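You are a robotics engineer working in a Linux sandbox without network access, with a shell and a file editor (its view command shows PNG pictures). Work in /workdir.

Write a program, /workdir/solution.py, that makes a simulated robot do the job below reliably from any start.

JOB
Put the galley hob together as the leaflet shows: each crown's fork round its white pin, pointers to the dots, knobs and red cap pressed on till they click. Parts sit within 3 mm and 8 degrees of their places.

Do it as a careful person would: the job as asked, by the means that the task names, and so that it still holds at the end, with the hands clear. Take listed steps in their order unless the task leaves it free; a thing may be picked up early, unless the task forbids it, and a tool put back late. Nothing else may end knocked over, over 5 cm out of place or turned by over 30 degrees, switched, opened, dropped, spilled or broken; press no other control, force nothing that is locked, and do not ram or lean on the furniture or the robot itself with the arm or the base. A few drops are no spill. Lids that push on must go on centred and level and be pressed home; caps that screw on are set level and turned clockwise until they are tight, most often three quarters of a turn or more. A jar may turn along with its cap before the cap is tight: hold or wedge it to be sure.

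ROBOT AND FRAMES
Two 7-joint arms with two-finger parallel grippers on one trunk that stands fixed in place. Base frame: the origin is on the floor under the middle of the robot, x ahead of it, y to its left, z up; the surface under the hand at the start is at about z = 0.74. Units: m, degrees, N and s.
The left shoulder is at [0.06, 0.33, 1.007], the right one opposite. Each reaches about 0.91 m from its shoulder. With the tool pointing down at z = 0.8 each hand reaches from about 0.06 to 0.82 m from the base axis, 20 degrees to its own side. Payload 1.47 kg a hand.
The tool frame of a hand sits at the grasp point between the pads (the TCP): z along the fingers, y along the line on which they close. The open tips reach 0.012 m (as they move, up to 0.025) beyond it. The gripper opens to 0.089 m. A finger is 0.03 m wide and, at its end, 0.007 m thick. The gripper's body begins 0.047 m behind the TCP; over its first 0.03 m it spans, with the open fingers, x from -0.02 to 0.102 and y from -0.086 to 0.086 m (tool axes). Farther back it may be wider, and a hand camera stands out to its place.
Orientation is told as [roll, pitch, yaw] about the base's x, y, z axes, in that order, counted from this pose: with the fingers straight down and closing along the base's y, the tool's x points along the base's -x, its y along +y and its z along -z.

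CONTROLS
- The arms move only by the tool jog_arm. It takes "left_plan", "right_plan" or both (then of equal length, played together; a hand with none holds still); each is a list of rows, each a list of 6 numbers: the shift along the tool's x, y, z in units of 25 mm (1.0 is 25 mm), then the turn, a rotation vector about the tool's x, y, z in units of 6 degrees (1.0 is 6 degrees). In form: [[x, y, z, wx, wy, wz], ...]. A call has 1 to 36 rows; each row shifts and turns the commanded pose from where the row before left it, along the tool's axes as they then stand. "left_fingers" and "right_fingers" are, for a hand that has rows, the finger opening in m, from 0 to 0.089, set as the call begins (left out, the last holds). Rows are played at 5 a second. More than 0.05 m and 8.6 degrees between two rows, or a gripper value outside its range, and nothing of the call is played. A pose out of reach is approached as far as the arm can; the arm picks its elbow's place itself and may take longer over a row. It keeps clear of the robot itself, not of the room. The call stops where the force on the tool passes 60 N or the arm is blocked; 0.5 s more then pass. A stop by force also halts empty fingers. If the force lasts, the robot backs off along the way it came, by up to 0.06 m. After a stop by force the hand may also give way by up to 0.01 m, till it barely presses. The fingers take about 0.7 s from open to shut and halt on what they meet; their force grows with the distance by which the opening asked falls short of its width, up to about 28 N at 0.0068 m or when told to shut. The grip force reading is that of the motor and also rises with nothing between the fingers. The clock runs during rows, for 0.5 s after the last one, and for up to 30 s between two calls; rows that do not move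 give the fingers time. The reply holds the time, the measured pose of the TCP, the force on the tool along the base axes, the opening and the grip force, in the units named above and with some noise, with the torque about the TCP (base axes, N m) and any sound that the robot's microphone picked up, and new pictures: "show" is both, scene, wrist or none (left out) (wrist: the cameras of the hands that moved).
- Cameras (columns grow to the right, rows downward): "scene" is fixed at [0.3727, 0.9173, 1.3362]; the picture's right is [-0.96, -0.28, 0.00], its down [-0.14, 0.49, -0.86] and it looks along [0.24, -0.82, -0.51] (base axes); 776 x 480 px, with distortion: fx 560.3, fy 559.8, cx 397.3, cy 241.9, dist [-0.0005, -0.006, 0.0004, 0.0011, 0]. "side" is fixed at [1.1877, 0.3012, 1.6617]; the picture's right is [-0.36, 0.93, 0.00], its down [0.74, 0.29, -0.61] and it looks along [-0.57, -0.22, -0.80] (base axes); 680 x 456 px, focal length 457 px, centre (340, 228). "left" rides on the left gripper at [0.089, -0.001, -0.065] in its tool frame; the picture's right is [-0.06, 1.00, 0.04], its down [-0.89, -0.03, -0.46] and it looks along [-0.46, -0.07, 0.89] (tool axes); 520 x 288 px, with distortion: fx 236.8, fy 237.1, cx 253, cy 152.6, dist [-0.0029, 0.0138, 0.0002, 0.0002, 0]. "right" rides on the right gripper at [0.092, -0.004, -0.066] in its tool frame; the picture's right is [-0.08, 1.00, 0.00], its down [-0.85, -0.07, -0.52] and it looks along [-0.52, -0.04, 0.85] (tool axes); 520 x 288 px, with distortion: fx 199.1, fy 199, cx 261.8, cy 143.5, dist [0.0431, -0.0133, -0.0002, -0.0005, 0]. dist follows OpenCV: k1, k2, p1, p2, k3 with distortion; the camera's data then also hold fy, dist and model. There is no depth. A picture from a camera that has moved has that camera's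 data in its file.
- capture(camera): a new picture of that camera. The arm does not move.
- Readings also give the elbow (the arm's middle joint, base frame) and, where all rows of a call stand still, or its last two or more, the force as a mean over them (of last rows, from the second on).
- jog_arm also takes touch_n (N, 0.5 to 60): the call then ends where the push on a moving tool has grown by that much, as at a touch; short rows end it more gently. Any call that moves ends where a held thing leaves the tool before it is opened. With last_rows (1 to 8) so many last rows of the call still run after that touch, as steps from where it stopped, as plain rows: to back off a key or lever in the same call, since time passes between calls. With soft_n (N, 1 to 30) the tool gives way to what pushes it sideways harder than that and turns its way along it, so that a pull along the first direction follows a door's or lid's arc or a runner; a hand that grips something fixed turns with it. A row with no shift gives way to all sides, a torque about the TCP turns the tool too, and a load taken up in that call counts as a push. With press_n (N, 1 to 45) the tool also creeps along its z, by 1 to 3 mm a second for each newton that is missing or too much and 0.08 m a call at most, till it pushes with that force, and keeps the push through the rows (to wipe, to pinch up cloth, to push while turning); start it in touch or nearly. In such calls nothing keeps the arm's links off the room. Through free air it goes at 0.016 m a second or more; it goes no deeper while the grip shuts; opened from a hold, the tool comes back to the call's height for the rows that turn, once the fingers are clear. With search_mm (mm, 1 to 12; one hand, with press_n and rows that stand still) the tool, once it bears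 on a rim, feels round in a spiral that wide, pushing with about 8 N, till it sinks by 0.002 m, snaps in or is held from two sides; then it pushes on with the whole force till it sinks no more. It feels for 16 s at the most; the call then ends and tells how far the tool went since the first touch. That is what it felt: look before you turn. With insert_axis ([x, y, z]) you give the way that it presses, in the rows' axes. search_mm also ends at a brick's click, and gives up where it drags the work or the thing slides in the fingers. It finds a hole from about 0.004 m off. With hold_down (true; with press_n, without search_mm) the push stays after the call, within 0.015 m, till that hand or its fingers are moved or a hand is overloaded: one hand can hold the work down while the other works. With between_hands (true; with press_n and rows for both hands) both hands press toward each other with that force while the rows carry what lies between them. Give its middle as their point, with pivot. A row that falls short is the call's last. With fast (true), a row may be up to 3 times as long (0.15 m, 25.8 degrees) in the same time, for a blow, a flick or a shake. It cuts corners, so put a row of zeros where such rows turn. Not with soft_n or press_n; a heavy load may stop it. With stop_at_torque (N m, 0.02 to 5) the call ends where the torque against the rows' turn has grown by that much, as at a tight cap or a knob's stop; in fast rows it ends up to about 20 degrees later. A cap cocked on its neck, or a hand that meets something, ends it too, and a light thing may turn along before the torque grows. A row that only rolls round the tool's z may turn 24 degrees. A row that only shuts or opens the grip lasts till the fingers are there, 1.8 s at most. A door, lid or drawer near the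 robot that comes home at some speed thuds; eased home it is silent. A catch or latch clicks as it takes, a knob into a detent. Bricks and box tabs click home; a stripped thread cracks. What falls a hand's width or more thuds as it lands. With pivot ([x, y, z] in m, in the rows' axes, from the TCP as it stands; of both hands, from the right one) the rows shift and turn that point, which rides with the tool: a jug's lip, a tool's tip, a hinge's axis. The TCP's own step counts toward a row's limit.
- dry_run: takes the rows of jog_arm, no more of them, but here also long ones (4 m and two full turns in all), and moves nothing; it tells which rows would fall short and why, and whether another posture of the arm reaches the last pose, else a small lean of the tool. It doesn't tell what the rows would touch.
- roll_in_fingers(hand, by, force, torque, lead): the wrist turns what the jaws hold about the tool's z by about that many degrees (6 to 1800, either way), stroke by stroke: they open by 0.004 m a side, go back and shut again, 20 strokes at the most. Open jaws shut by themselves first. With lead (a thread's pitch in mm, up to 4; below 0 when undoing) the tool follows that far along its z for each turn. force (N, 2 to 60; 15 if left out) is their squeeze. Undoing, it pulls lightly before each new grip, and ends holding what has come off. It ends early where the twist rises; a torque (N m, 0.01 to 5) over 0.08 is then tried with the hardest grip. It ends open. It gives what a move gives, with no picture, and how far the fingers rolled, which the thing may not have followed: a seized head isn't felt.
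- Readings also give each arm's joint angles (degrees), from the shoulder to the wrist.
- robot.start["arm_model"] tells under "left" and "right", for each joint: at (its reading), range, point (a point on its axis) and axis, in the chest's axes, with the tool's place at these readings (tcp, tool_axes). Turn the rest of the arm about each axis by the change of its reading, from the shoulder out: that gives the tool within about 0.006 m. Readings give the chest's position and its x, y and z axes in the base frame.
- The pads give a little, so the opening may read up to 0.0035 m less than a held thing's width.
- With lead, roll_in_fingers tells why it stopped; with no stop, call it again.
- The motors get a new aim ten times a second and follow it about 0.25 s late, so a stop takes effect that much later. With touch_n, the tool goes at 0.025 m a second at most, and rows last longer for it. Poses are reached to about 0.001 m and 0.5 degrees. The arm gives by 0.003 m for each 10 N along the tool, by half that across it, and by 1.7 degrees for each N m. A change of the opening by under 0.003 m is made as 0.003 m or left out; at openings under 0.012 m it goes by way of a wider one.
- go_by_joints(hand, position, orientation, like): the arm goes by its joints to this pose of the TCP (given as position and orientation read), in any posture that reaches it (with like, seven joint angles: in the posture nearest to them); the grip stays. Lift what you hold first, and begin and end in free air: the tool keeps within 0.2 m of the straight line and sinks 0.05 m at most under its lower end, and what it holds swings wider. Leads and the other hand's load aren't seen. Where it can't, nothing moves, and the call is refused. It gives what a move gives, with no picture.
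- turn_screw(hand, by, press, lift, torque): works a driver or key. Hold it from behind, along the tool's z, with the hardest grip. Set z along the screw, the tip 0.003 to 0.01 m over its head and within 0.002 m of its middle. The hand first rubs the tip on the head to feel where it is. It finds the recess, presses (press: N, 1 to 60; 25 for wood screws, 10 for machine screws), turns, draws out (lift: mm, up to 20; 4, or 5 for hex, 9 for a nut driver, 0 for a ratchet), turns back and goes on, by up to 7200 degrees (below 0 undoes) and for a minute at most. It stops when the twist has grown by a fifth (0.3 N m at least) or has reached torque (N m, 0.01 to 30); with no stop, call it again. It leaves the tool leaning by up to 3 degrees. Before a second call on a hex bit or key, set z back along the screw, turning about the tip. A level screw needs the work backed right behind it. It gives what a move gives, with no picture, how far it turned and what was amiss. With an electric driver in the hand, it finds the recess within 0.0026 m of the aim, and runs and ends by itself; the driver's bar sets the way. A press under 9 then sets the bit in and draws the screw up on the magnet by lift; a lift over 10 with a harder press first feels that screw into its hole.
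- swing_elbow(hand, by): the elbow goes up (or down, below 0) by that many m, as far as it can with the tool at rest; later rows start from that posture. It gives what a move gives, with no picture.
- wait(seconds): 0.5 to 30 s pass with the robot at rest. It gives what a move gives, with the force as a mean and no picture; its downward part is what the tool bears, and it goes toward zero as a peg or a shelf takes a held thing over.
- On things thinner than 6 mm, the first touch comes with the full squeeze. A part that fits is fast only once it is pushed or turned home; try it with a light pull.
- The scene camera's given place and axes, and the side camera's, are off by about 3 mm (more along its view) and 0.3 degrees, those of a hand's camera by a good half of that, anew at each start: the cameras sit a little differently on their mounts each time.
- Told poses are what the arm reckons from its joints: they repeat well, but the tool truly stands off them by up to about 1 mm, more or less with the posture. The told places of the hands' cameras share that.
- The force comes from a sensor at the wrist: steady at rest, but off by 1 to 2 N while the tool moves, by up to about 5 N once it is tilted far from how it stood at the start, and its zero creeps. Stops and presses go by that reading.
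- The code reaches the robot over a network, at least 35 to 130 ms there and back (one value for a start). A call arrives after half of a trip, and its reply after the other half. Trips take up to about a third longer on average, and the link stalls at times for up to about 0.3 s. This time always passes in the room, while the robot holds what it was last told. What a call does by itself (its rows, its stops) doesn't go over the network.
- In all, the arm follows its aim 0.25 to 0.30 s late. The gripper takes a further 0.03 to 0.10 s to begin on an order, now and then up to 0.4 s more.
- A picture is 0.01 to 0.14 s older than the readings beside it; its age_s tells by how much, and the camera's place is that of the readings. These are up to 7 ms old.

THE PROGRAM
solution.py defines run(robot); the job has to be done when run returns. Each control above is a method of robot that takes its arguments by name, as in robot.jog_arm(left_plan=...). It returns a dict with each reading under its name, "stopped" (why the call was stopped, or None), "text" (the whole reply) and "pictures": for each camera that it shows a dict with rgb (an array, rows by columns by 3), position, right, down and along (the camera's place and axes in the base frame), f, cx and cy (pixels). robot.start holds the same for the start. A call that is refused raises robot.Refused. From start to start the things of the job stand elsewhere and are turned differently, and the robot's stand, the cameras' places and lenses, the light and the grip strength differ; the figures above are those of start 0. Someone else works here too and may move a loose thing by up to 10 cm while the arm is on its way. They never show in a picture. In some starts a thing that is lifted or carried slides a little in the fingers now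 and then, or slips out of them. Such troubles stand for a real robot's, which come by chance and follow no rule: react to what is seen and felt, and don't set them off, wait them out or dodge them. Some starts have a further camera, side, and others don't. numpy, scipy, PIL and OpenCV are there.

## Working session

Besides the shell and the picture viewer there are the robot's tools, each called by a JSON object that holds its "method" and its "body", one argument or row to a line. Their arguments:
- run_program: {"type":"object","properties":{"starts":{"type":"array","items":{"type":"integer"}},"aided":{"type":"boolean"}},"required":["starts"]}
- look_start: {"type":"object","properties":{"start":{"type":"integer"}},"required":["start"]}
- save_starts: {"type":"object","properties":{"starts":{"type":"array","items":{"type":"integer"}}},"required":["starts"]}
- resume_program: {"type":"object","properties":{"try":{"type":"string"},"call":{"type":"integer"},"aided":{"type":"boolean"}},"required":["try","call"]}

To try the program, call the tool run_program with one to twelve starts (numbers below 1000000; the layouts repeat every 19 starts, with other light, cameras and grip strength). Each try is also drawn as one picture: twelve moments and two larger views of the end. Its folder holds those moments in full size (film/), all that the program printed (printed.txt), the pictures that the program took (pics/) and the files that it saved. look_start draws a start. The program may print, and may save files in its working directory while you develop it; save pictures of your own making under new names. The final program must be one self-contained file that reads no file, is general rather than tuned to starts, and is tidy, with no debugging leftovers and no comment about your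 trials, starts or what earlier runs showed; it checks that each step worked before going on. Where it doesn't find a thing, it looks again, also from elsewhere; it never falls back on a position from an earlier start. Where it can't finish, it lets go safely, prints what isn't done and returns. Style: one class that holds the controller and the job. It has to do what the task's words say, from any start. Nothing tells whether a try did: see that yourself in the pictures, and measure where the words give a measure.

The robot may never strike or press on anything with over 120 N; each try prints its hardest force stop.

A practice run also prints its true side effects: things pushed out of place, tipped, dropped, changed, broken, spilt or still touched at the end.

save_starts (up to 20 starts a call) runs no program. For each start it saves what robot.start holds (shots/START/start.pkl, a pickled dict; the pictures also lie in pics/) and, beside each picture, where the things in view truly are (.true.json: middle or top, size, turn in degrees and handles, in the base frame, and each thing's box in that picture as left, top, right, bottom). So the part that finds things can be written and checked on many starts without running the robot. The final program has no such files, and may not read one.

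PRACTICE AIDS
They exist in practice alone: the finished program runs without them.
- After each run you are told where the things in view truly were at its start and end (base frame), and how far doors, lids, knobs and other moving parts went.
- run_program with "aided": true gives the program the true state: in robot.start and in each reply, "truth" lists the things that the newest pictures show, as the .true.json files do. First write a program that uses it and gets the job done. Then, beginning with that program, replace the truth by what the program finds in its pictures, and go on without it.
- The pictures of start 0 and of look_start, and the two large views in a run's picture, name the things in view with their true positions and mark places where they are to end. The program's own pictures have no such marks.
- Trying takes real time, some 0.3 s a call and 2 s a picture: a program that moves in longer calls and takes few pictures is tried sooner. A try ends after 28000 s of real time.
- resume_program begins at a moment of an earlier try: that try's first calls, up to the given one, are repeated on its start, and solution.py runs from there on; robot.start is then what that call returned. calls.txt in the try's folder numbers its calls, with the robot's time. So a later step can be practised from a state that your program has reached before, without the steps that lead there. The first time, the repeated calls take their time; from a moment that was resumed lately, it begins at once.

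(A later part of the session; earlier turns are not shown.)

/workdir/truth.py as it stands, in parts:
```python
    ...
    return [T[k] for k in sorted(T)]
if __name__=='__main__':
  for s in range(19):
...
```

View /workdir/v/sc1.png

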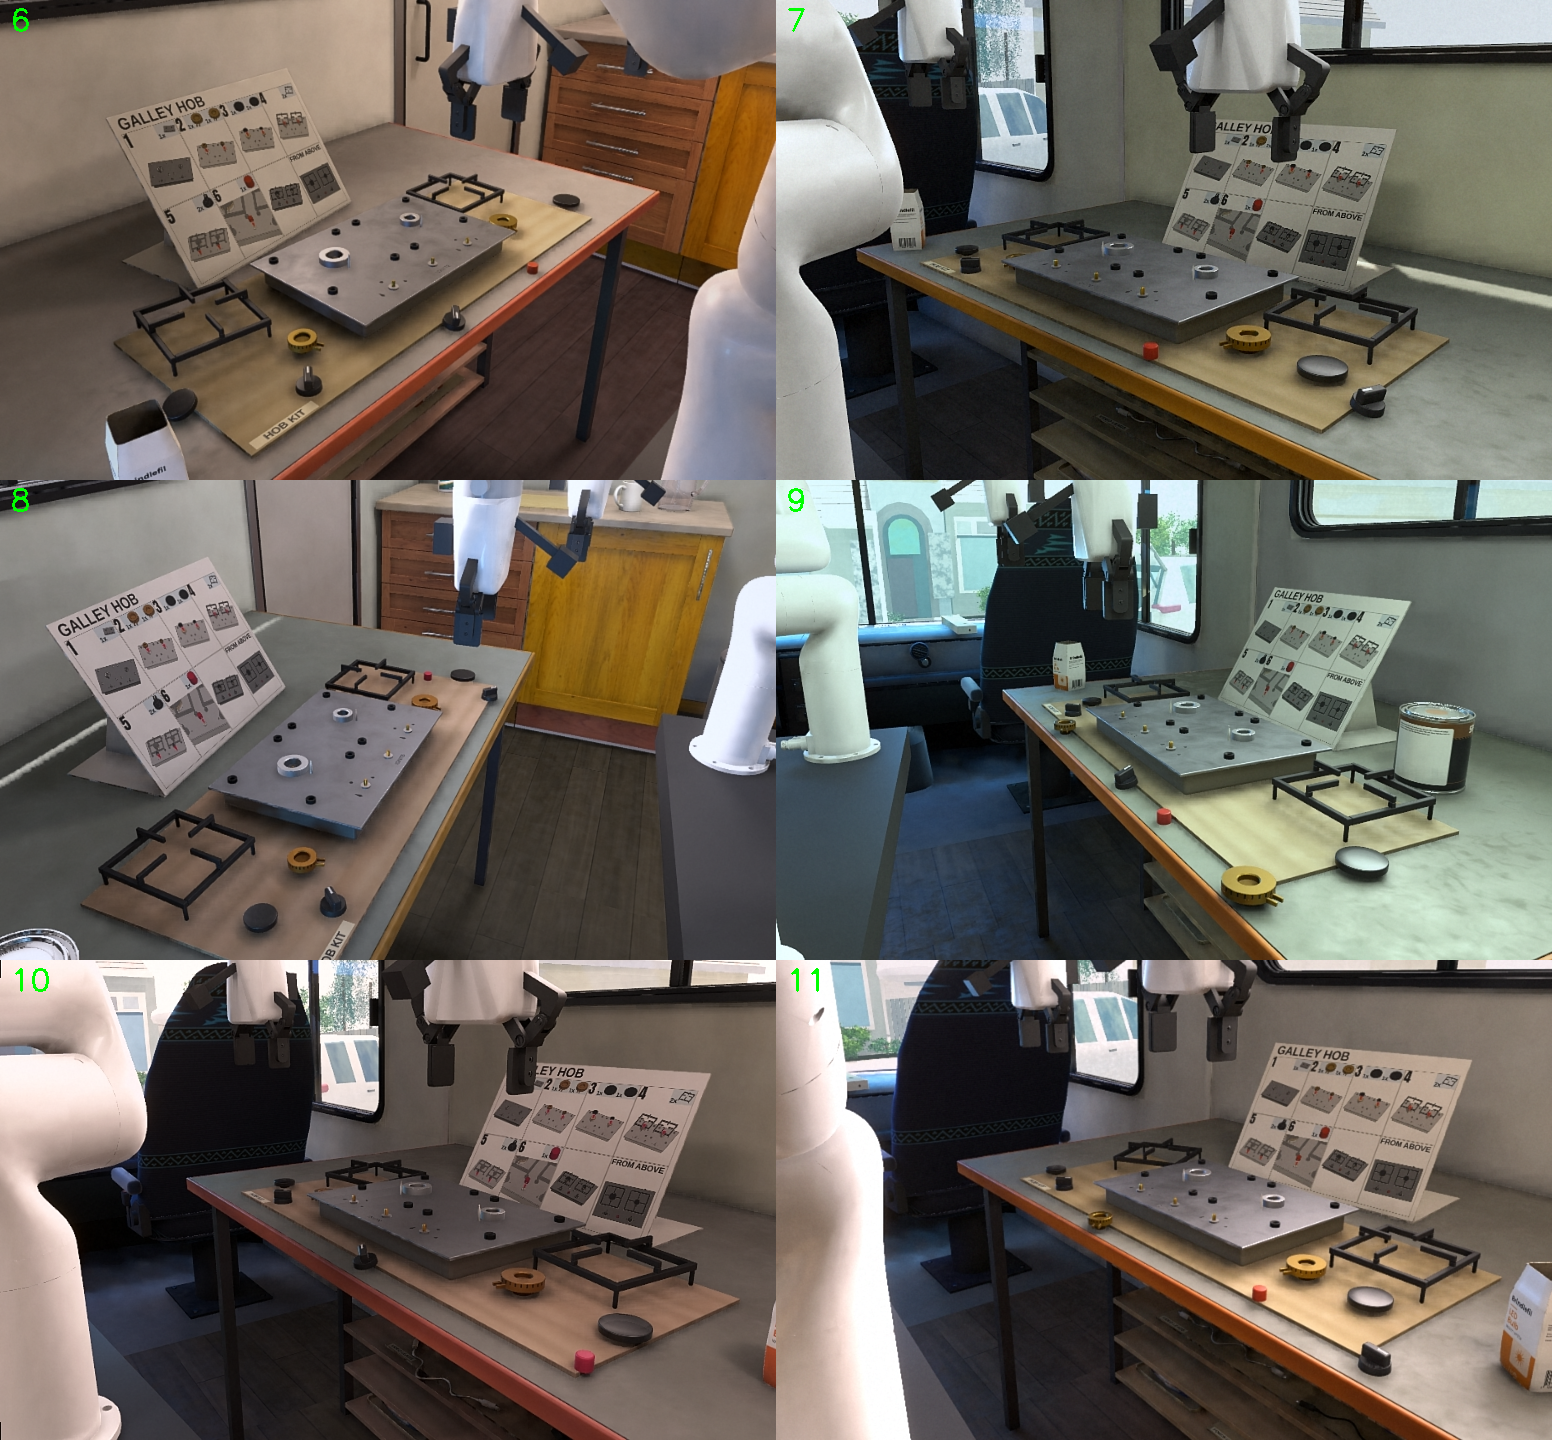

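View /workdir/v/sc2.png

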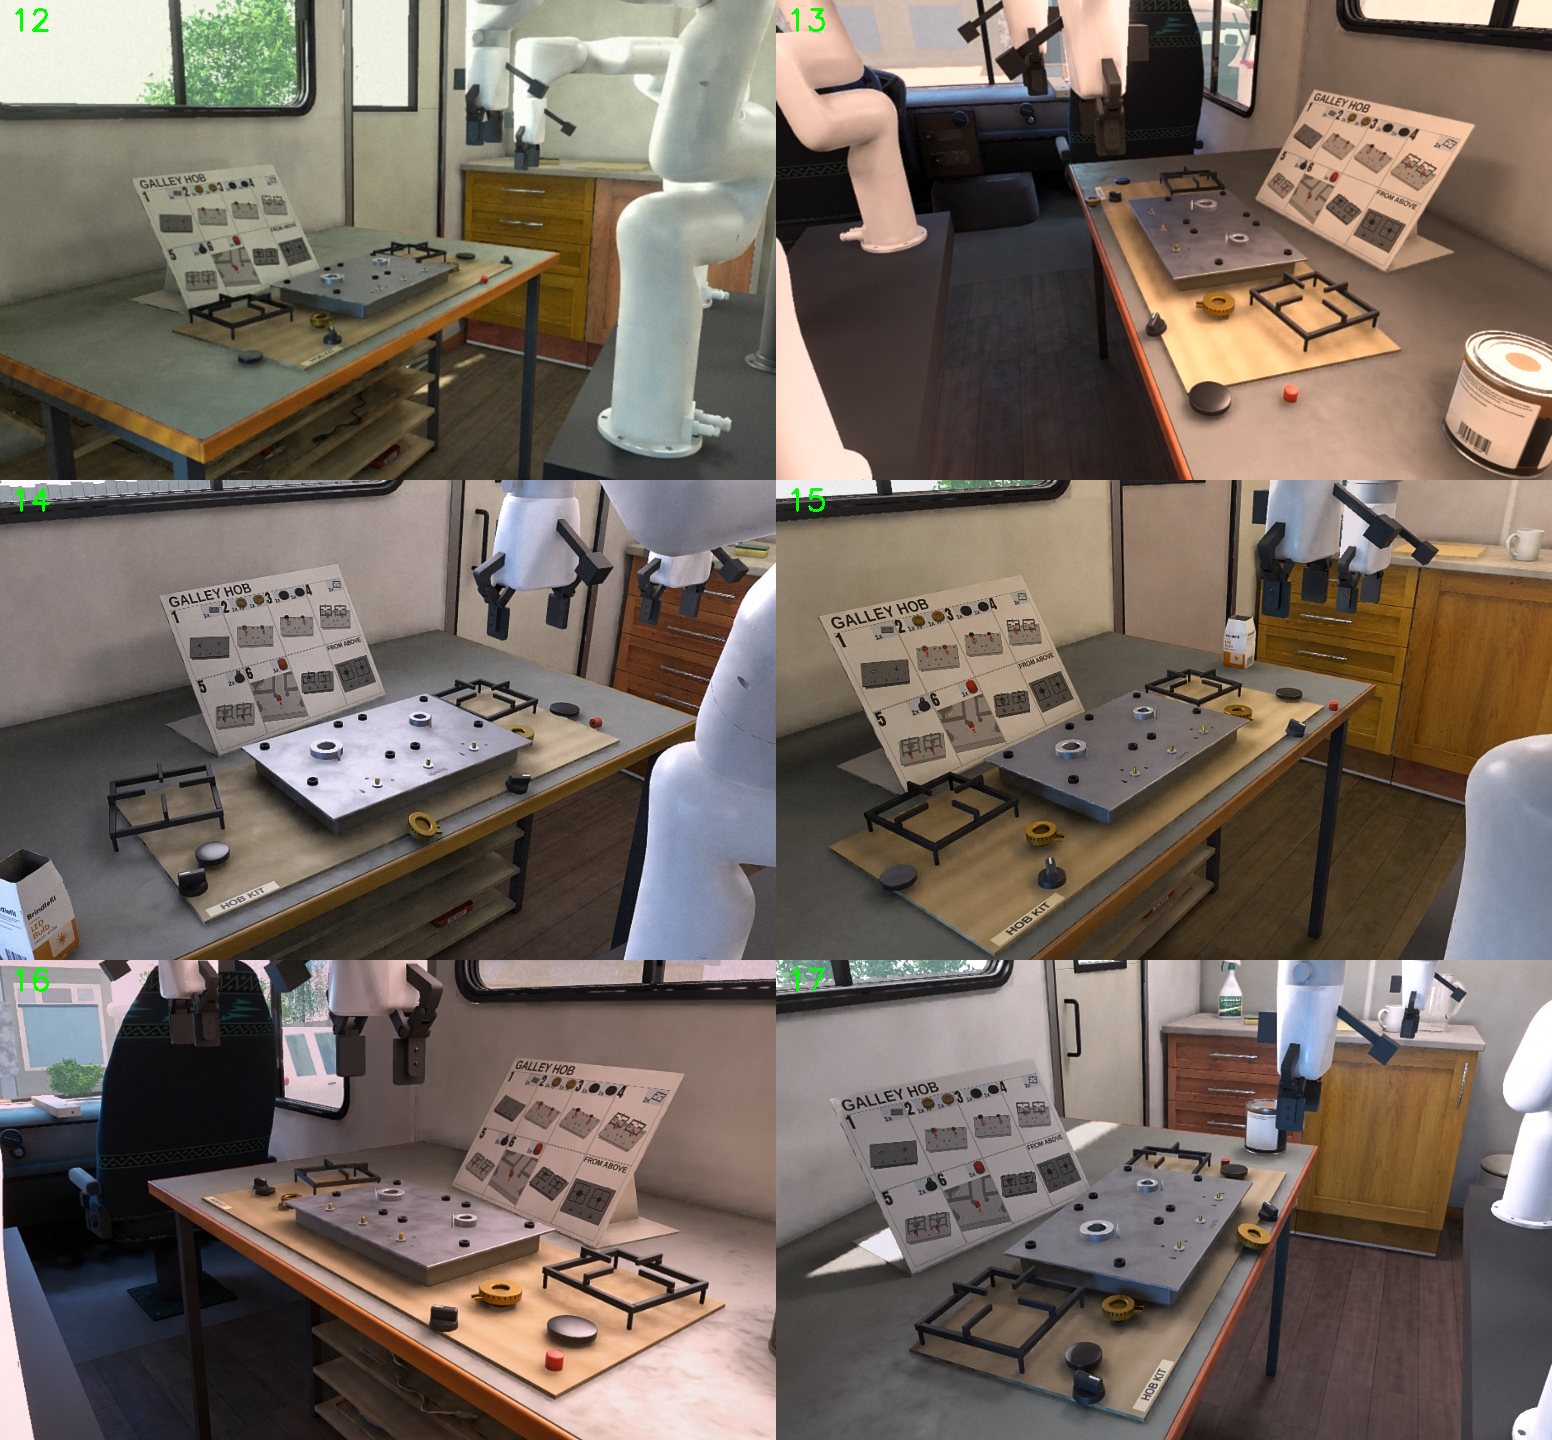

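```bash
cd /workdir; mkdir -p dev; cat > dev/base0.py <<'E'
import numpy as np, cv2, pickle, time
from scipy.spatial.transform import Rotation as Rot
DOWN=np.diag([-1.,1.,-1.])
def ori(roll=0,pitch=0,yaw=0): return Rot.from_euler('xyz',[roll,pitch,yaw],degrees=True).as_matrix()@DOWN
class B:
    def __init__(s,robot):
        s.r=robot; s.last=robot.start; s.shots=[]
    def pose(s,h):
        return np.array(s.last[h+'_position']),ori(*s.last[h+'_orientation'])
    def rows(s,p0,R0,p1,R1,step=0.04,turn=8.0):
        rv=Rot.from_matrix(R0.T@R1).as_rotvec(degrees=True)
        n=int(max(1,np.ceil(np.linalg.norm(p1-p0)/step),np.ceil(np.linalg.norm(rv)/turn)))
        out=[];R=R0
        for i in range(n):
            out.append([*map(float,R.T@(p1-p0)/n/0.025),*map(float,rv/n/6)])
            R=R@Rot.from_rotvec(rv/n,degrees=True).as_matrix()
        return out
    def move(s,h,p,R=None,fingers=None,step=0.04,**kw):
        p0,R0=s.pose(h); p=np.array(p,float)
        if R is None:R=R0
        rows=s.rows(p0,R0,p,R,step)
        for i in range(0,len(rows),36):
            a={h+'_plan':rows[i:i+36]}
            if fingers is not None:a[h+'_fingers']=fingers
            s.last=s.r.jog_arm(**a,**kw)
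        q,Q=s.pose(h)
        print('move',h,p.round(4),'err mm',((q-p)*1000).round(1),'deg',Rot.from_matrix(Q@R.T).as_rotvec(degrees=True).round(1),s.last['stopped'],s.last[h+'_joint angles'],'F',s.last[h+'_contact_force'],'w',s.last[h+'_gripper_width'],'t',s.last['clock'])
        return s.last
    def shot(s,cam,tag=''):
        r=s.r.capture(camera=cam)
        pic=r['pictures'][cam]
        s.shots.append(dict(cam=cam,tag=tag,pic=pic,read={k:v for k,v in r.items() if k!='pictures'},last={k:v for k,v in s.last.items() if k!='pictures'}))
        return r
    def mount(s,h):
        st=s.r.start; pic=st['pictures'][h]; R=ori(*st[h+'_orientation']); p=np.array(st[h+'_position'])
        return R.T@(pic['position']-p),R.T@np.array([pic['right'],pic['down'],pic['along']]).T
    def look(s,h,pt,dist,R,tag=''):
        c,C=s.mount(h)
        p=np.array(pt)-R@C[:,2]*dist-R@c
        s.move(h,p,R); return s.shot(h,tag)
    def save(s):
        pickle.dump(s.shots,open('shots.pkl','wb'))
E
cat dev/base0.py > solution.py; cat >> solution.py <<'E'
def run(robot):
    b=B(robot)
    print([m for m in dir(robot) if not m.startswith('_')])
    t=time.time()
    b.move('left',[0.66,0.13,0.95],ori()); print(b.last['text']); r=b.shot('left'); print(r.keys(), r['text'])
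    b.move('left',[0.68,0.12,0.86],ori()); b.shot('left')
    b.move('left',[0.60,0.12,0.85],ori()); b.shot('left')
    b.move('left',[0.60,0.04,0.85],ori()); b.shot('left')
    for y in (0.12,0.0):
        b.move('left',[0.72,y,0.98],ori(0,-30,0)); b.shot('left')
    b.move('left',[0.76,0.0,0.91],ori(0,-30,-20)); b.shot('left')
    b.move('left',[0.78,0.1,0.91],ori(0,-30,0)); b.shot('left')
    b.move('left',[0.64,0.3,0.93],ori()); b.shot('left')
    b.move('left',[0.64,0.3,0.81],ori()); b.shot('left')
    b.move('left',[0.58,0.45,0.81],ori()); b.shot('left')
    b.move('left',[0.76,0.33,0.87],ori()); b.shot('left')
    r=robot.dry_run(left_plan=[[-8,0,0,0,0,0],[0,0,0,0,0,20]]); print(r)
    r=robot.dry_run(left_plan=[[0,0,0,0,0,2]]*12); print(r['text'])
    r=robot.dry_run(left_plan=[[0,0,0,0,0,-2]]*30); print(r['text'])
    b.move('right',[0.60,-0.40,0.81],ori()); b.shot('right')
    b.move('right',[0.47,-0.30,0.81],ori()); b.shot('right')
    b.move('right',[0.50,-0.114,0.81],ori()); b.shot('right')
    b.save(); print(time.time()-t)
E
```

```text
(no output)
```

{"method": "run_program", "body": {
  "starts": [0],
  "aided": true
}}

```text
start 0: the program ran to its end; ended at 27 s after 33 calls; force stops 0; side effects: none; picture: runs/002_start0/film.png
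truly, at the start (base frame, m): large burner crown middle [0.604, -0.418, 0.753], turned 31.0 degrees; large burner cap middle [0.59, -0.337, 0.753], turned -5.0 degrees; pan support middle [0.738, -0.289, 0.769], turned 172.0 degrees; small burner crown middle [0.644, 0.298, 0.757], turned -75.0 degrees; small burner cap middle [0.776, 0.455, 0.753], turned 145.0 degrees; pan support middle [0.791, 0.326, 0.769], turned 74.0 degrees; control knob middle [0.465, -0.304, 0.752], turned -154.0 degrees; control knob middle [0.581, 0.45, 0.757], turned -163.0 degrees; igniter cap middle [0.516, -0.114, 0.754], turned 1.0 degrees; hob pan middle [0.694, 0.029, 0.778], turned -95.0 degrees; hob kit board middle [0.682, 0.03, 0.743], turned -95.0 degrees
truly, at the end (base frame, m): large burner crown middle [0.604, -0.418, 0.753], turned 31.0 degrees; large burner cap middle [0.59, -0.337, 0.753], turned -5.0 degrees; pan support middle [0.738, -0.289, 0.769], turned 172.0 degrees; small burner crown middle [0.644, 0.298, 0.757], turned -75.0 degrees; small burner cap middle [0.776, 0.455, 0.753], turned 145.0 degrees; pan support middle [0.791, 0.326, 0.769], turned 74.0 degrees; control knob middle [0.465, -0.304, 0.752], turned -154.0 degrees; control knob middle [0.581, 0.45, 0.757], turned -163.0 degrees; igniter cap middle [0.516, -0.114, 0.754], turned 1.0 degrees; hob kit board middle [0.682, 0.03, 0.743], turned -95.0 degrees; hob pan middle [0.694, 0.029, 0.778], turned -95.0 degrees; hob leaflet middle [0.969, -0.036, 0.873], turned -93.0 degrees
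name': 'large burner crown', 'centre': [0.604, -0.418, 0.753], 'size': [0.054, 0.065, 0.022], 'yaw': 31.0, 'tilt': 17, 'foot_top_z': [0.73, 0.776]}, {'name': 'large burner cap', 'centre': [0.59, -0.337, 0.753], 'size': [0.056, 0.056, 0.015], 'yaw': -5.0, 'tilt': 0, 'foot_top_z': [0.746, 0.761]}, {'name': 'pan support', 'centre': [0.738, -0.289, 0.769], 'size': [0.148, 0.148, 0.047], 'yaw': 172.0, 'tilt': 0, 'foot_top_z': [0.746, 0.792]}, {'name': 'small burner crown', 'centre': [0.644, 0.298, 0.757], 'size': [0.041, 0.052, 0.022], 'yaw': -75.0, 'tilt': 0, 'foot_top_z': [0.746, 0.768]}, {'name': 'small burner cap', 'centre': [0.776, 0.455, 0.753], 'size': [0.043, 0.043, 0.015], 'yaw': 145.0, 'tilt': 0, 'foot_top_z': [0.746, 0.761]}, {'name': 'pan support', 'centre': [0.791, 0.326, 0.769], 'size': [0.148, 0.148, 0.047], 'yaw': 74.0, 'tilt': 0, 'foot_top_z': [0.746, 0.792]}, {'name': 'control knob', 'centre': [0.465, -0.304, 0.752], 'size': [0.035, 0.035, 0.023], 'yaw': -154.0, 'tilt': 0, 'foot_top_z': [0.74, 0.763]}, {'name': 'control knob', 'centre': [0.581, 0.45, 0.757], 'size': [0.035, 0.035, 0.023], 'yaw': -163.0, 'tilt': 0, 'foot_top_z': [0.746, 0.769]}, {'name': 'igniter cap', 'centre': [0.516, -0.114, 0.754], 'size': [0.018, 0.018, 0.016], 'yaw': 1.0, 'tilt': 0, 'foot_top_z': [0.746, 0.761]}, {'name': 'hob pan', 'centre': [0.694, 0.029, 0.778], 'size': [0.389, 0.267, 0.065], 'yaw': -95.0, 'tilt': 0, 'foot_top_z': [0.746, 0.811]}, {'name': 'hob kit board', 'centre': [0.682, 0.03, 0.743], 'size': [0.879, 0.329, 0.006], 'yaw': -95.0, 'tilt': 0, 'foot_top_z': [0.74, 0.746]}, {'name': 'hob leaflet', 'centre': [0.969, -0.036, 0.873], 'size': [0.42, 0.193, 0.265], 'yaw': -93.0, 'tilt': 0, 'foot_top_z': [0.74, 1.005]}], 'pictures': {}}
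left hand would fall short: row 2, 3, 4, 5, 6, 7, 8, 9, 10, 11, 12 (row 2: joint 7 at its end (1 is at the shoulder); short by 0.001 m and 8.0 degrees; another posture of the arm reaches the last pose)
every row is in reach
move right [ 0.6  -0.4   0.81] err mm [-1.   0.1 -0.5] deg [0. 0. 0.] None [114.8, -56.4, -107.6, 105.9, -59.8, 66.8, -151.0] F [-0.1, -0.1, -0.2] w 0.089 t 23.1
move right [ 0.47 -0.3   0.81] err mm [0.4 0.3 1.2] deg [-0.1 -0.1  0.1] None [101.0, -47.8, -94.0, 135.6, -59.8, 58.9, -133.5] F [0.0, -0.2, 0.0] w 0.089 t 24.9
move right [ 0.5   -0.114  0.81 ] err mm [ 1.5 -0.3 -0.6] deg [ 0.2  0.4 -0.1] None [139.6, -50.2, -105.0, 118.5, -57.2, 61.3, -116.0] F [0.1, -0.2, -0.1] w 0.089 t 26.6
23.974404096603394
```

```bash
cd /workdir; ls runs/002_start0 runs/002_start0/pics; cut -c1-260 runs/002_start0/printed.txt | head -70; cat > mont.py <<'E'
import sys,pickle,cv2,numpy as np
def mont(ims,cols,out,scale=1,labels=None):
    o=[]
    for i,im in enumerate(ims):
        im=cv2.resize(np.ascontiguousarray(im),None,fx=scale,fy=scale,interpolation=cv2.INTER_CUBIC)
        cv2.putText(im,str(labels[i] if labels else i),(4,16),0,0.5,(0,255,0),1); o.append(im)
    H=max(i.shape[0] for i in o);W=max(i.shape[1] for i in o)
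    o=[np.pad(i,((0,H-i.shape[0]),(0,W-i.shape[1]),(0,0))) for i in o]
    while len(o)%cols:o.append(o[0]*0)
    cv2.imwrite(out,np.vstack([np.hstack(o[i:i+cols]) for i in range(0,len(o),cols)])[:,:,::-1])
if __name__=='__main__':
    S=pickle.load(open(sys.argv[1]+'/shots.pkl','rb'));idx=eval(sys.argv[2])
    mont([S[i]['pic']['rgb'][::-1,::-1] for i in idx],int(sys.argv[3]),'/workdir/v/'+(sys.argv[5] if len(sys.argv)>5 else 'a')+'.png',float(sys.argv[4]),[f"{i} {S[i]['tag']}" for i in idx])
E
python3 mont.py runs/002_start0 [4,5,6,7] 2 1.5 a; python3 mont.py runs/002_start0 [0,1,2,3,9,10,11,12,13,14] 2 1.4 b
```

```text
runs/002_start0:
calls.txt
film
film.png
pics
printed.txt
shots.pkl
solution.py

runs/002_start0/pics:
000_left.json
000_left.png
000_right.json
000_right.png
000_scene.json
000_scene.png
000_side.json
000_side.png
002_left.json
002_left.png
004_left.json
004_left.png
006_left.json
006_left.png
009_left.json
009_left.png
011_left.json
011_left.png
013_left.json
013_left.png
016_left.json
016_left.png
018_left.json
018_left.png
020_left.json
020_left.png
023_left.json
023_left.png
025_left.json
025_left.png
027_left.json
027_left.png
033_right.json
033_right.png
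035_right.json
035_right.png
037_right.json
037_right.png
['Refused', 'start']
move left [0.66 0.13 0.95] err mm [ 0.7 -1.   1.8] deg [-0.1  0.   0. ] None [27.7, 34.5, -13.6, 72.5, 8.0, 73.9, -165.8] F [0.1, 0.0, 1.0] w 0.089 t 1.8
clock: 1.8
left_position: [0.6607, 0.129, 0.9518]
left_orientation: [-0.1, 0.0, 0.0]
left_contact_force: [0.1, 0.0, 1.0]
left_torque: [0.0, 0.0, 0.0]
left_gripper_width: 0.089
left_grip_force: 0.1
left_joint angles: [27.7, 34.5, -13.6, 72.5, 8.0, 73.9, -165.8]
left_elbow: [0.2499, 0.2441, 1.2199]
right_position: [0.548, -0.3324, 1.0322]
right_orientation: [0.0, -0.1, 0.1]
right_contact_force: [-0.1, -0.1, 0.0]
right_torque: [0.02, -0.02, 0.0]
right_gripper_width: 0.089
right_grip_force: 0.0
right_joint angles: [104.6, -40.6, -80.4, 101.5, -40.1, 87.4, -150.7]
right_elbow: [0.157, -0.495, 1.235]
left joints allow a turn about the tool's z of: [10.0, -360.0]
chest position: [-0.0001, -0.0001, 1.007]
chest axes: [[1.0, 0.0, 0.0001], [0.0, 1.0, 0.0001], [-0.0001, -0.0001, 1.0]]
dict_keys(['stopped', 'text', 'taken', 'truth', 'pictures']) taken
move left [0.68 0.12 0.86] err mm [ 0.   0.6 -0.9] deg [0.  0.  0.1] None [27.8, 43.3, -13.6, 73.5, 10.3, 64.4, -166.6] F [0.1, -0.3, 0.2] w 0.089 t 3.1
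move left [0.6  0.12 0.85] err mm [-0.7  0.4 -0.6] deg [ 0.  -0.1  0. ] None [32.6, 28.4, -13.2, 99.5, 7.8, 52.9, -163.7] F [-0.1, -0.8, 0.2] w 0.089 t 4.4
move left [0.6  0.04 0.85] err mm [ 0.1 -0.3  0.2] deg [0. 0. 0.] None [38.0, 34.9, -12.4, 88.8, 8.3, 57.2, -156.7] F [0.3, 0.0, -0.4] w 0.089 t 5.8
move left [0.72 0.12 0.98] err mm [-0.5 -0.3  0. ] deg [ 0.   0.2 -0.3] None [37.5, 26.1, -21.3, 93.2, -1.1, 34.1, -159.1] F [-0.7, -0.5, -0.9] w 0.089 t 7.5
move left [0.72 0.   0.98] err mm [ 1.1  1.7 -0.8] deg [ 0.1 -0.2  0.3] None [45.1, 37.6, -22.0, 75.5, -2.6, 42.6, -147.7] F [0.0, 0.0, -0.7] w 0.089 t 8.7
move left [0.76 0.   0.91] err mm [-0.3 -2.2  0.3] deg [ 0.  -0.2  0.2] None [28.3, 45.5, -3.5, 72.1, -1.7, 32.5, -172.2] F [0.0, -0.3, -0.4] w 0.089 t 10.8
move left [0.78 0.1  0.91] err mm [ 0.2 -0.2  0.3] deg [ 0.3  0.2 -0.6] None [26.5, 42.7, -9.9, 76.6, -6.3, 33.2, -155.3] F [-0.1, 0.1, -0.5] w 0.089 t 12.9
move left [0.64 0.3  0.93] err mm [-1.  -0.3 -0.8] deg [-0.3 -0.   0.5] None [-1.3, 22.9, 5.0, 93.2, -1.8, 64.0, -175.4] F [0.0, -0.3, 0.1] w 0.089 t 15.1
move left [0.64 0.3  0.81] err mm [0.4 1.  0. ] deg [-0.2 -0.2 -0.1] None [-1.8, 31.8, 5.3, 100.5, -3.5, 47.8, -175.0] F [0.2, -0.2, 0.0] w 0.089 t 17.2
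move left [0.58 0.45 0.81] err mm [0.3 0.1 0.7] deg [ 0.1  0.1 -0. ] None [-49.1, 30.3, 39.5, 111.7, -26.0, 47.2, -175.3] F [0.5, -0.4, 0.4] w 0.089 t 19.0
move left [0.76 0.33 0.87] err mm [-0.6  0.  -1.1] deg [ 0.1  0.3 -0. ] None [-13.7, 60.5, 33.5, 46.2, -29.3, 79.7, -169.8] F [0.5, 0.0, 0.1] w 0.089 t 20.9
{'stopped': None, 'text': 'left hand would fall short: row 1, 2 (row 1: joint 7 at its end (1 is at the shoulder); short by 0.185 m and 0.0 degrees; no clear posture reaches the last pose from here)', 'left hand would fall short': 'row 1, 2 (row 1: joint 7 at 
left hand would fall short: row 2, 3, 4, 5, 6, 7, 8, 9, 10, 11, 12 (row 2: joint 7 at its end (1 is at the shoulder); short by 0.001 m and 8.0 degrees; another posture of the arm reaches the last pose)
every row is in reach
move right [ 0.6  -0.4   0.81] err mm [-1.   0.1 -0.5] deg [0. 0. 0.] None [114.8, -56.4, -107.6, 105.9, -59.8, 66.8, -151.0] F [-0.1, -0.1, -0.2] w 0.089 t 23.1
move right [ 0.47 -0.3   0.81] err mm [0.4 0.3 1.2] deg [-0.1 -0.1  0.1] None [101.0, -47.8, -94.0, 135.6, -59.8, 58.9, -133.5] F [0.0, -0.2, 0.0] w 0.089 t 24.9
move right [ 0.5   -0.114  0.81 ] err mm [ 1.5 -0.3 -0.6] deg [ 0.2  0.4 -0.1] None [139.6, -50.2, -105.0, 118.5, -57.2, 61.3, -116.0] F [0.1, -0.2, -0.1] w 0.089 t 26.6
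23.974404096603394
```

View /workdir/v/a.png

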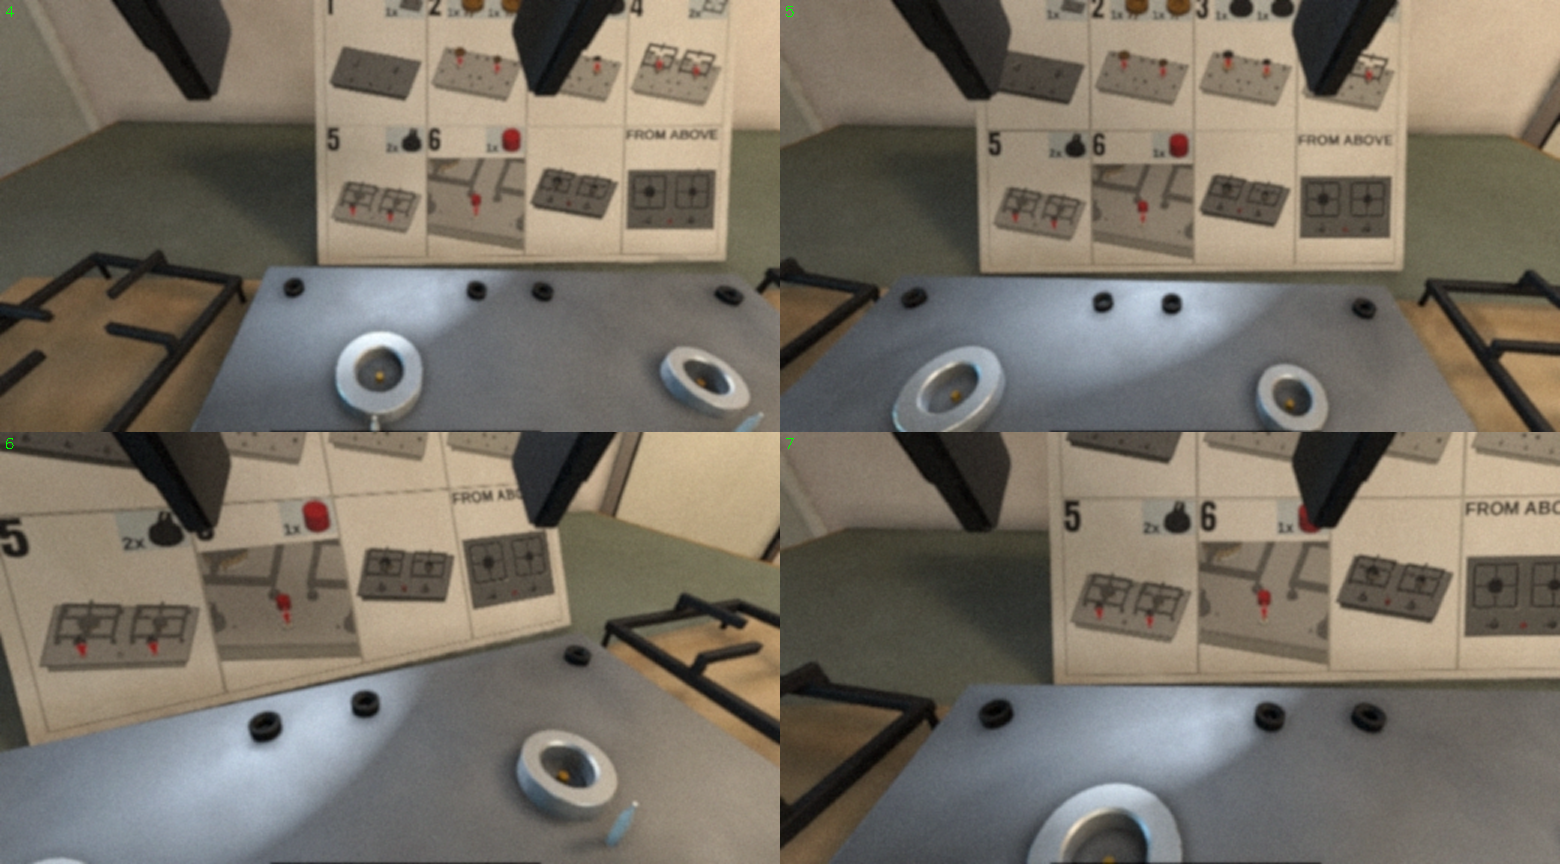

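View /workdir/v/b.png

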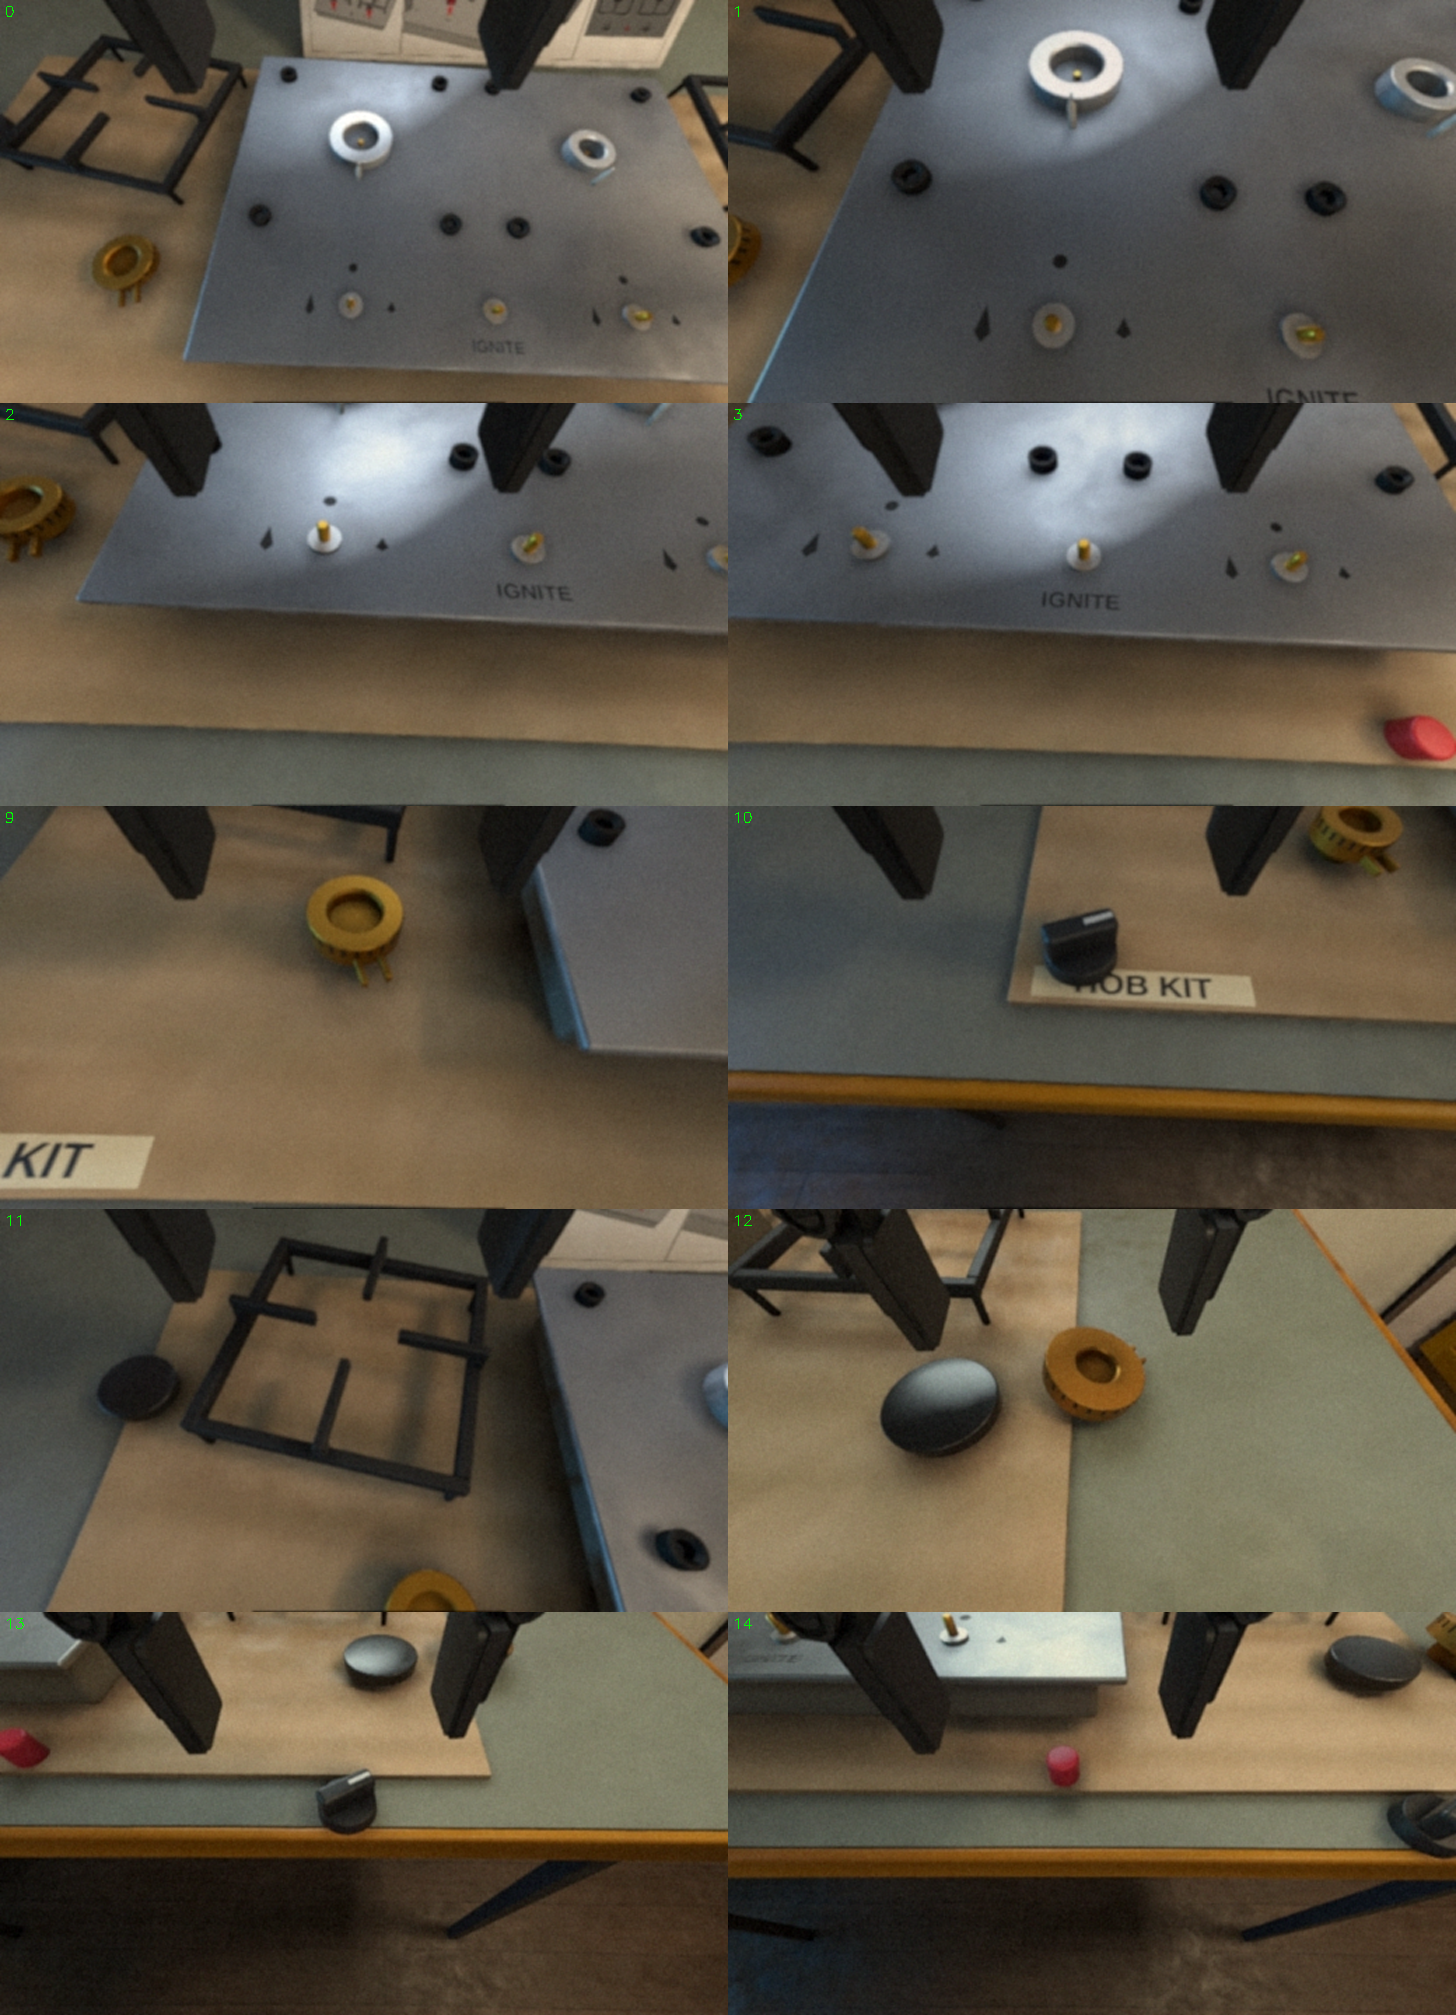

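```bash
cd /workdir; cat dev/base0.py > solution.py; cat >> solution.py <<'E'
def run(robot):
    b=B(robot)
    def w(h,n=2):
        for i in range(n):
            b.last=robot.wait(seconds=0.5); print('   wait',b.last[h+'_position'],b.last[h+'_orientation'],b.last[h+'_contact_force'],b.last[h+'_torque'],b.last[h+'_gripper_width'],b.last[h+'_grip_force'])
    def grip(h,x):
        b.last=robot.jog_arm(**{h+'_plan':[[0]*6]*2,h+'_fingers':x}); print('   grip',x,b.last[h+'_position'],b.last[h+'_contact_force'],b.last[h+'_gripper_width'],b.last[h+'_grip_force'],b.last['stopped'])
    b.move('left',[0.56,0.33,0.95],ori(0,0,20)); w('left',3)
    b.last=robot.jog_arm(left_plan=[[0,0,1,0,0,0]]*2); print(b.last['left_position'])
    b.last=robot.jog_arm(left_plan=[[0,0,1,0,0,0]]*2); print(b.last['left_position']); w('left')
    for op in (0.089,0.06,0.04,0.02,0.0):
        b.move('left',[0.56,0.33,0.78],ori(0,0,20),fingers=op); w('left',1)
        b.move('left',[0.56,0.33,0.745],ori(0,0,20),step=0.002,touch_n=4); w('left',1)
    print(b.last['text'])
    b.move('left',[0.56,0.33,0.85],ori(0,0,20),fingers=0.07)
    def show(tag,zz):
        P=np.array([0.45,0.08,1.0])
        b.move('left',P,ori(0,0,90)); w('left',1); b.shot('left',tag)
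        Q=P-[0,0,zz]
        b.look('right',Q,0.13,ori(0,-60,90),tag)
        b.move('left',P+[0,0.04,0],ori(0,0,90))
        b.move('left',P,ori(0,0,270)); w('left',1); b.shot('right',tag)
    # side view from the right hand
    for tag,p,yaw,z,op in (('crown',[0.6493,0.2994],15,0.772,0.06),('knob',[0.581,0.45],107,0.781,0.03),('cap',[0.776,0.455],80,0.77,0.06)):
        b.move('left',[*p,0.87],ori(0,0,yaw),fingers=op)
        b.move('left',[*p,z],ori(0,0,yaw),step=0.01); b.shot('left',tag)
        grip('left',0); w('left',1)
        b.move('left',[*p,0.87],ori(0,0,yaw)); w('left',1); b.shot('left',tag)
        P=np.array([0.45,0.10,1.0])
        b.move('left',P+[0,0.12,0],ori(0,0,130))
        b.move('left',P+[0,0.12,0],ori(0,0,270))
        Rr=ori(0,-55,90)
        if tag=='crown':
            c,C=b.mount('right'); pr=P-[0,0,0.02]-Rr@C[:,2]*0.15-Rr@c
            b.last=robot.go_by_joints(hand='right',position=[float(x) for x in pr],orientation=[0,-55,90]); print(b.last['text'])
        b.move('left',P,ori(0,0,270)); w('left',1); b.shot('right',tag); b.shot('scene')
        b.move('left',P-[0,0.02,0.02],ori(0,-40,270)); w('left',1); b.shot('right',tag)
        b.move('left',P-[0,0.05,0.03],ori(0,-80,270)); w('left',1); b.shot('right',tag)
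        b.move('left',P+[0,0.12,0],ori(0,0,270))
        b.move('left',P+[0,0.12,0],ori(0,0,130))
        b.move('left',[*p,0.87],ori(0,0,yaw))
        b.move('left',[*p,z+0.001],ori(0,0,yaw),step=0.01)
        grip('left',op)
        b.move('left',[*p,0.87],ori(0,0,yaw))
        b.save()
E
```

```text
(no output)
```

{"method": "run_program", "body": {
  "starts": [0],
  "aided": true
}}

```text
start 0: the program ran to its end; ended at 166 s after 108 calls; force stops 0; side effects: the hand isn't clear of hob small cap; picture: runs/003_start0/film.png
truly, at the start (base frame, m): large burner crown middle [0.604, -0.418, 0.753], turned 31.0 degrees; large burner cap middle [0.59, -0.337, 0.753], turned -5.0 degrees; pan support middle [0.738, -0.289, 0.769], turned 172.0 degrees; small burner crown middle [0.644, 0.298, 0.757], turned -75.0 degrees; small burner cap middle [0.776, 0.455, 0.753], turned 145.0 degrees; pan support middle [0.791, 0.326, 0.769], turned 74.0 degrees; control knob middle [0.465, -0.304, 0.752], turned -154.0 degrees; control knob middle [0.581, 0.45, 0.757], turned -163.0 degrees; igniter cap middle [0.516, -0.114, 0.754], turned 1.0 degrees; hob pan middle [0.694, 0.029, 0.778], turned -95.0 degrees; hob kit board middle [0.682, 0.03, 0.743], turned -95.0 degrees
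truly, at the end (base frame, m): large burner crown middle [0.604, -0.419, 0.753], turned 31.0 degrees; large burner cap middle [0.59, -0.337, 0.753], turned -5.0 degrees; pan support middle [0.738, -0.289, 0.769], turned 172.0 degrees; small burner crown middle [0.643, 0.297, 0.757], turned -76.0 degrees; small burner cap middle [0.774, 0.457, 0.753], turned 144.0 degrees; pan support middle [0.787, 0.321, 0.769], turned 77.0 degrees; control knob middle [0.465, -0.304, 0.752], turned -154.0 degrees; control knob middle [0.58, 0.449, 0.757], turned -163.0 degrees; igniter cap middle [0.516, -0.114, 0.754], turned 1.0 degrees; wood stain tin middle [0.695, 0.597, 0.799], turned -55.0 degrees; hob pan middle [0.694, 0.029, 0.778], turned -95.0 degrees; hob kit board middle [0.682, 0.03, 0.743], turned -95.0 degrees
deg [-0.  -0.1  0.1] None [-9.6, 76.0, -1.5, 28.4, 1.5, 75.5, -110.2] F [0.0, -0.2, -0.1] w 0.0595 t 129.9
   grip 0 [0.774, 0.4541, 0.7705] [-0.3, -0.4, 0.0] 0.0419 27.4 None
   wait [0.774, 0.4541, 0.7705] [-0.2, 0.0, 80.1] [-0.3, -0.2, 0.0] [0.03, -0.04, 0.0] 0.0419 27.7
move left [0.776 0.455 0.87 ] err mm [ -2.   -0.9 -99.5] deg [-0.  -0.2  0.1] None [-9.5, 76.1, -1.5, 28.2, 1.6, 75.6, -110.2] F [-0.4, -0.3, 0.0] w 0.0419 t 134.2
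   wait [0.774, 0.4541, 0.7705] [-0.2, 0.0, 80.1] [-0.3, -0.3, 0.0] [0.03, -0.06, 0.0] 0.0419 27.8
move left [0.45 0.22 1.  ] err mm [-0.7  1.6  0.5] deg [-0.2  0.1  0.1] None [12.9, -13.7, 2.3, 125.7, 0.8, 67.9, -35.1] F [0.2, -0.2, -0.5] w 0.0419 t 138.6
move left [0.45 0.22 1.  ] err mm [ 0.3 -0.2 -0.1] deg [-0.  -0.3 -0.1] None [-2.0, -14.3, 16.3, 125.9, 4.2, 67.6, 102.1] F [-0.2, 0.0, -0.7] w 0.0419 t 142.9
move left [0.45 0.1  1.  ] err mm [-0.4 -1.  -0.1] deg [ 0.1  0.3 -0.2] None [3.6, -4.6, 26.2, 116.0, 2.2, 68.4, 118.7] F [-0.4, 0.0, -1.0] w 0.0419 t 144.1
   wait [0.4498, 0.0994, 1.0002] [-0.2, 0.0, -90.1] [-0.1, -0.1, -0.7] [0.02, -0.01, 0.0] 0.0419 28.0
move left [0.45 0.08 0.98] err mm [0.  0.3 0. ] deg [ 0.1 -0.1 -0. ] None [4.3, -9.6, 13.0, 132.9, 51.2, 55.3, 77.2] F [0.3, -0.3, -1.1] w 0.0419 t 147.1
   wait [0.4503, 0.0802, 0.9801] [0.1, -39.8, -90.2] [-0.1, -0.4, -0.4] [0.05, -0.01, 0.01] 0.0419 28.0
move left [0.45 0.05 0.97] err mm [ 0.7 -0.3 -0.1] deg [-0.1 -0.1  0.2] None [2.5, 4.5, 5.5, 137.9, 90.1, 76.9, 38.2] F [0.0, -0.2, -1.2] w 0.0419 t 150.0
   wait [0.4506, 0.0495, 0.9699] [0.5, -80.0, -90.4] [0.0, -0.1, -1.2] [-0.09, 0.0, 0.0] 0.0419 27.7
move left [0.45 0.22 1.  ] err mm [0.1 0.6 0. ] deg [-0.2 -0.1  0. ] None [-4.4, -14.4, 18.3, 125.7, 5.0, 67.9, 101.5] F [-0.1, -0.2, -0.8] w 0.0419 t 153.9
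move left [0.45 0.22 1.  ] err mm [-0.5  0.6 -1. ] deg [0.2 0.2 0.2] None [10.6, -13.4, 4.8, 125.6, 1.0, 68.0, -35.0] F [0.1, 0.0, -0.7] w 0.0419 t 158.1
move left [0.776 0.455 0.87 ] err mm [-10.9  -8.9   3.5] deg [-0.2  0.   1.4] None [-9.6, 70.8, 0.9, 21.1, -0.6, 88.2, -107.8] F [0.1, -0.5, -1.4] w 0.0419 t 161.1
move left [0.776 0.455 0.771] err mm [-2.7  0.4 -0.1] deg [-0.1 -0.2 -0.1] None [-10.1, 82.3, 0.8, 16.7, -0.7, 80.9, -110.0] F [0.0, 0.0, -0.7] w 0.0419 t 164.1
   grip 0.06 [0.7733, 0.4554, 0.771] [0.2, -0.1, -0.2] 0.0595 0.1 None
move left [0.776 0.455 0.87 ] err mm [ -2.7   0.4 -99.1] deg [-0.1 -0.2 -0.1] None [-10.1, 82.3, 0.8, 16.7, -0.7, 80.9, -110.0] F [0.2, -0.1, -0.3] w 0.0595 t 166.3
```

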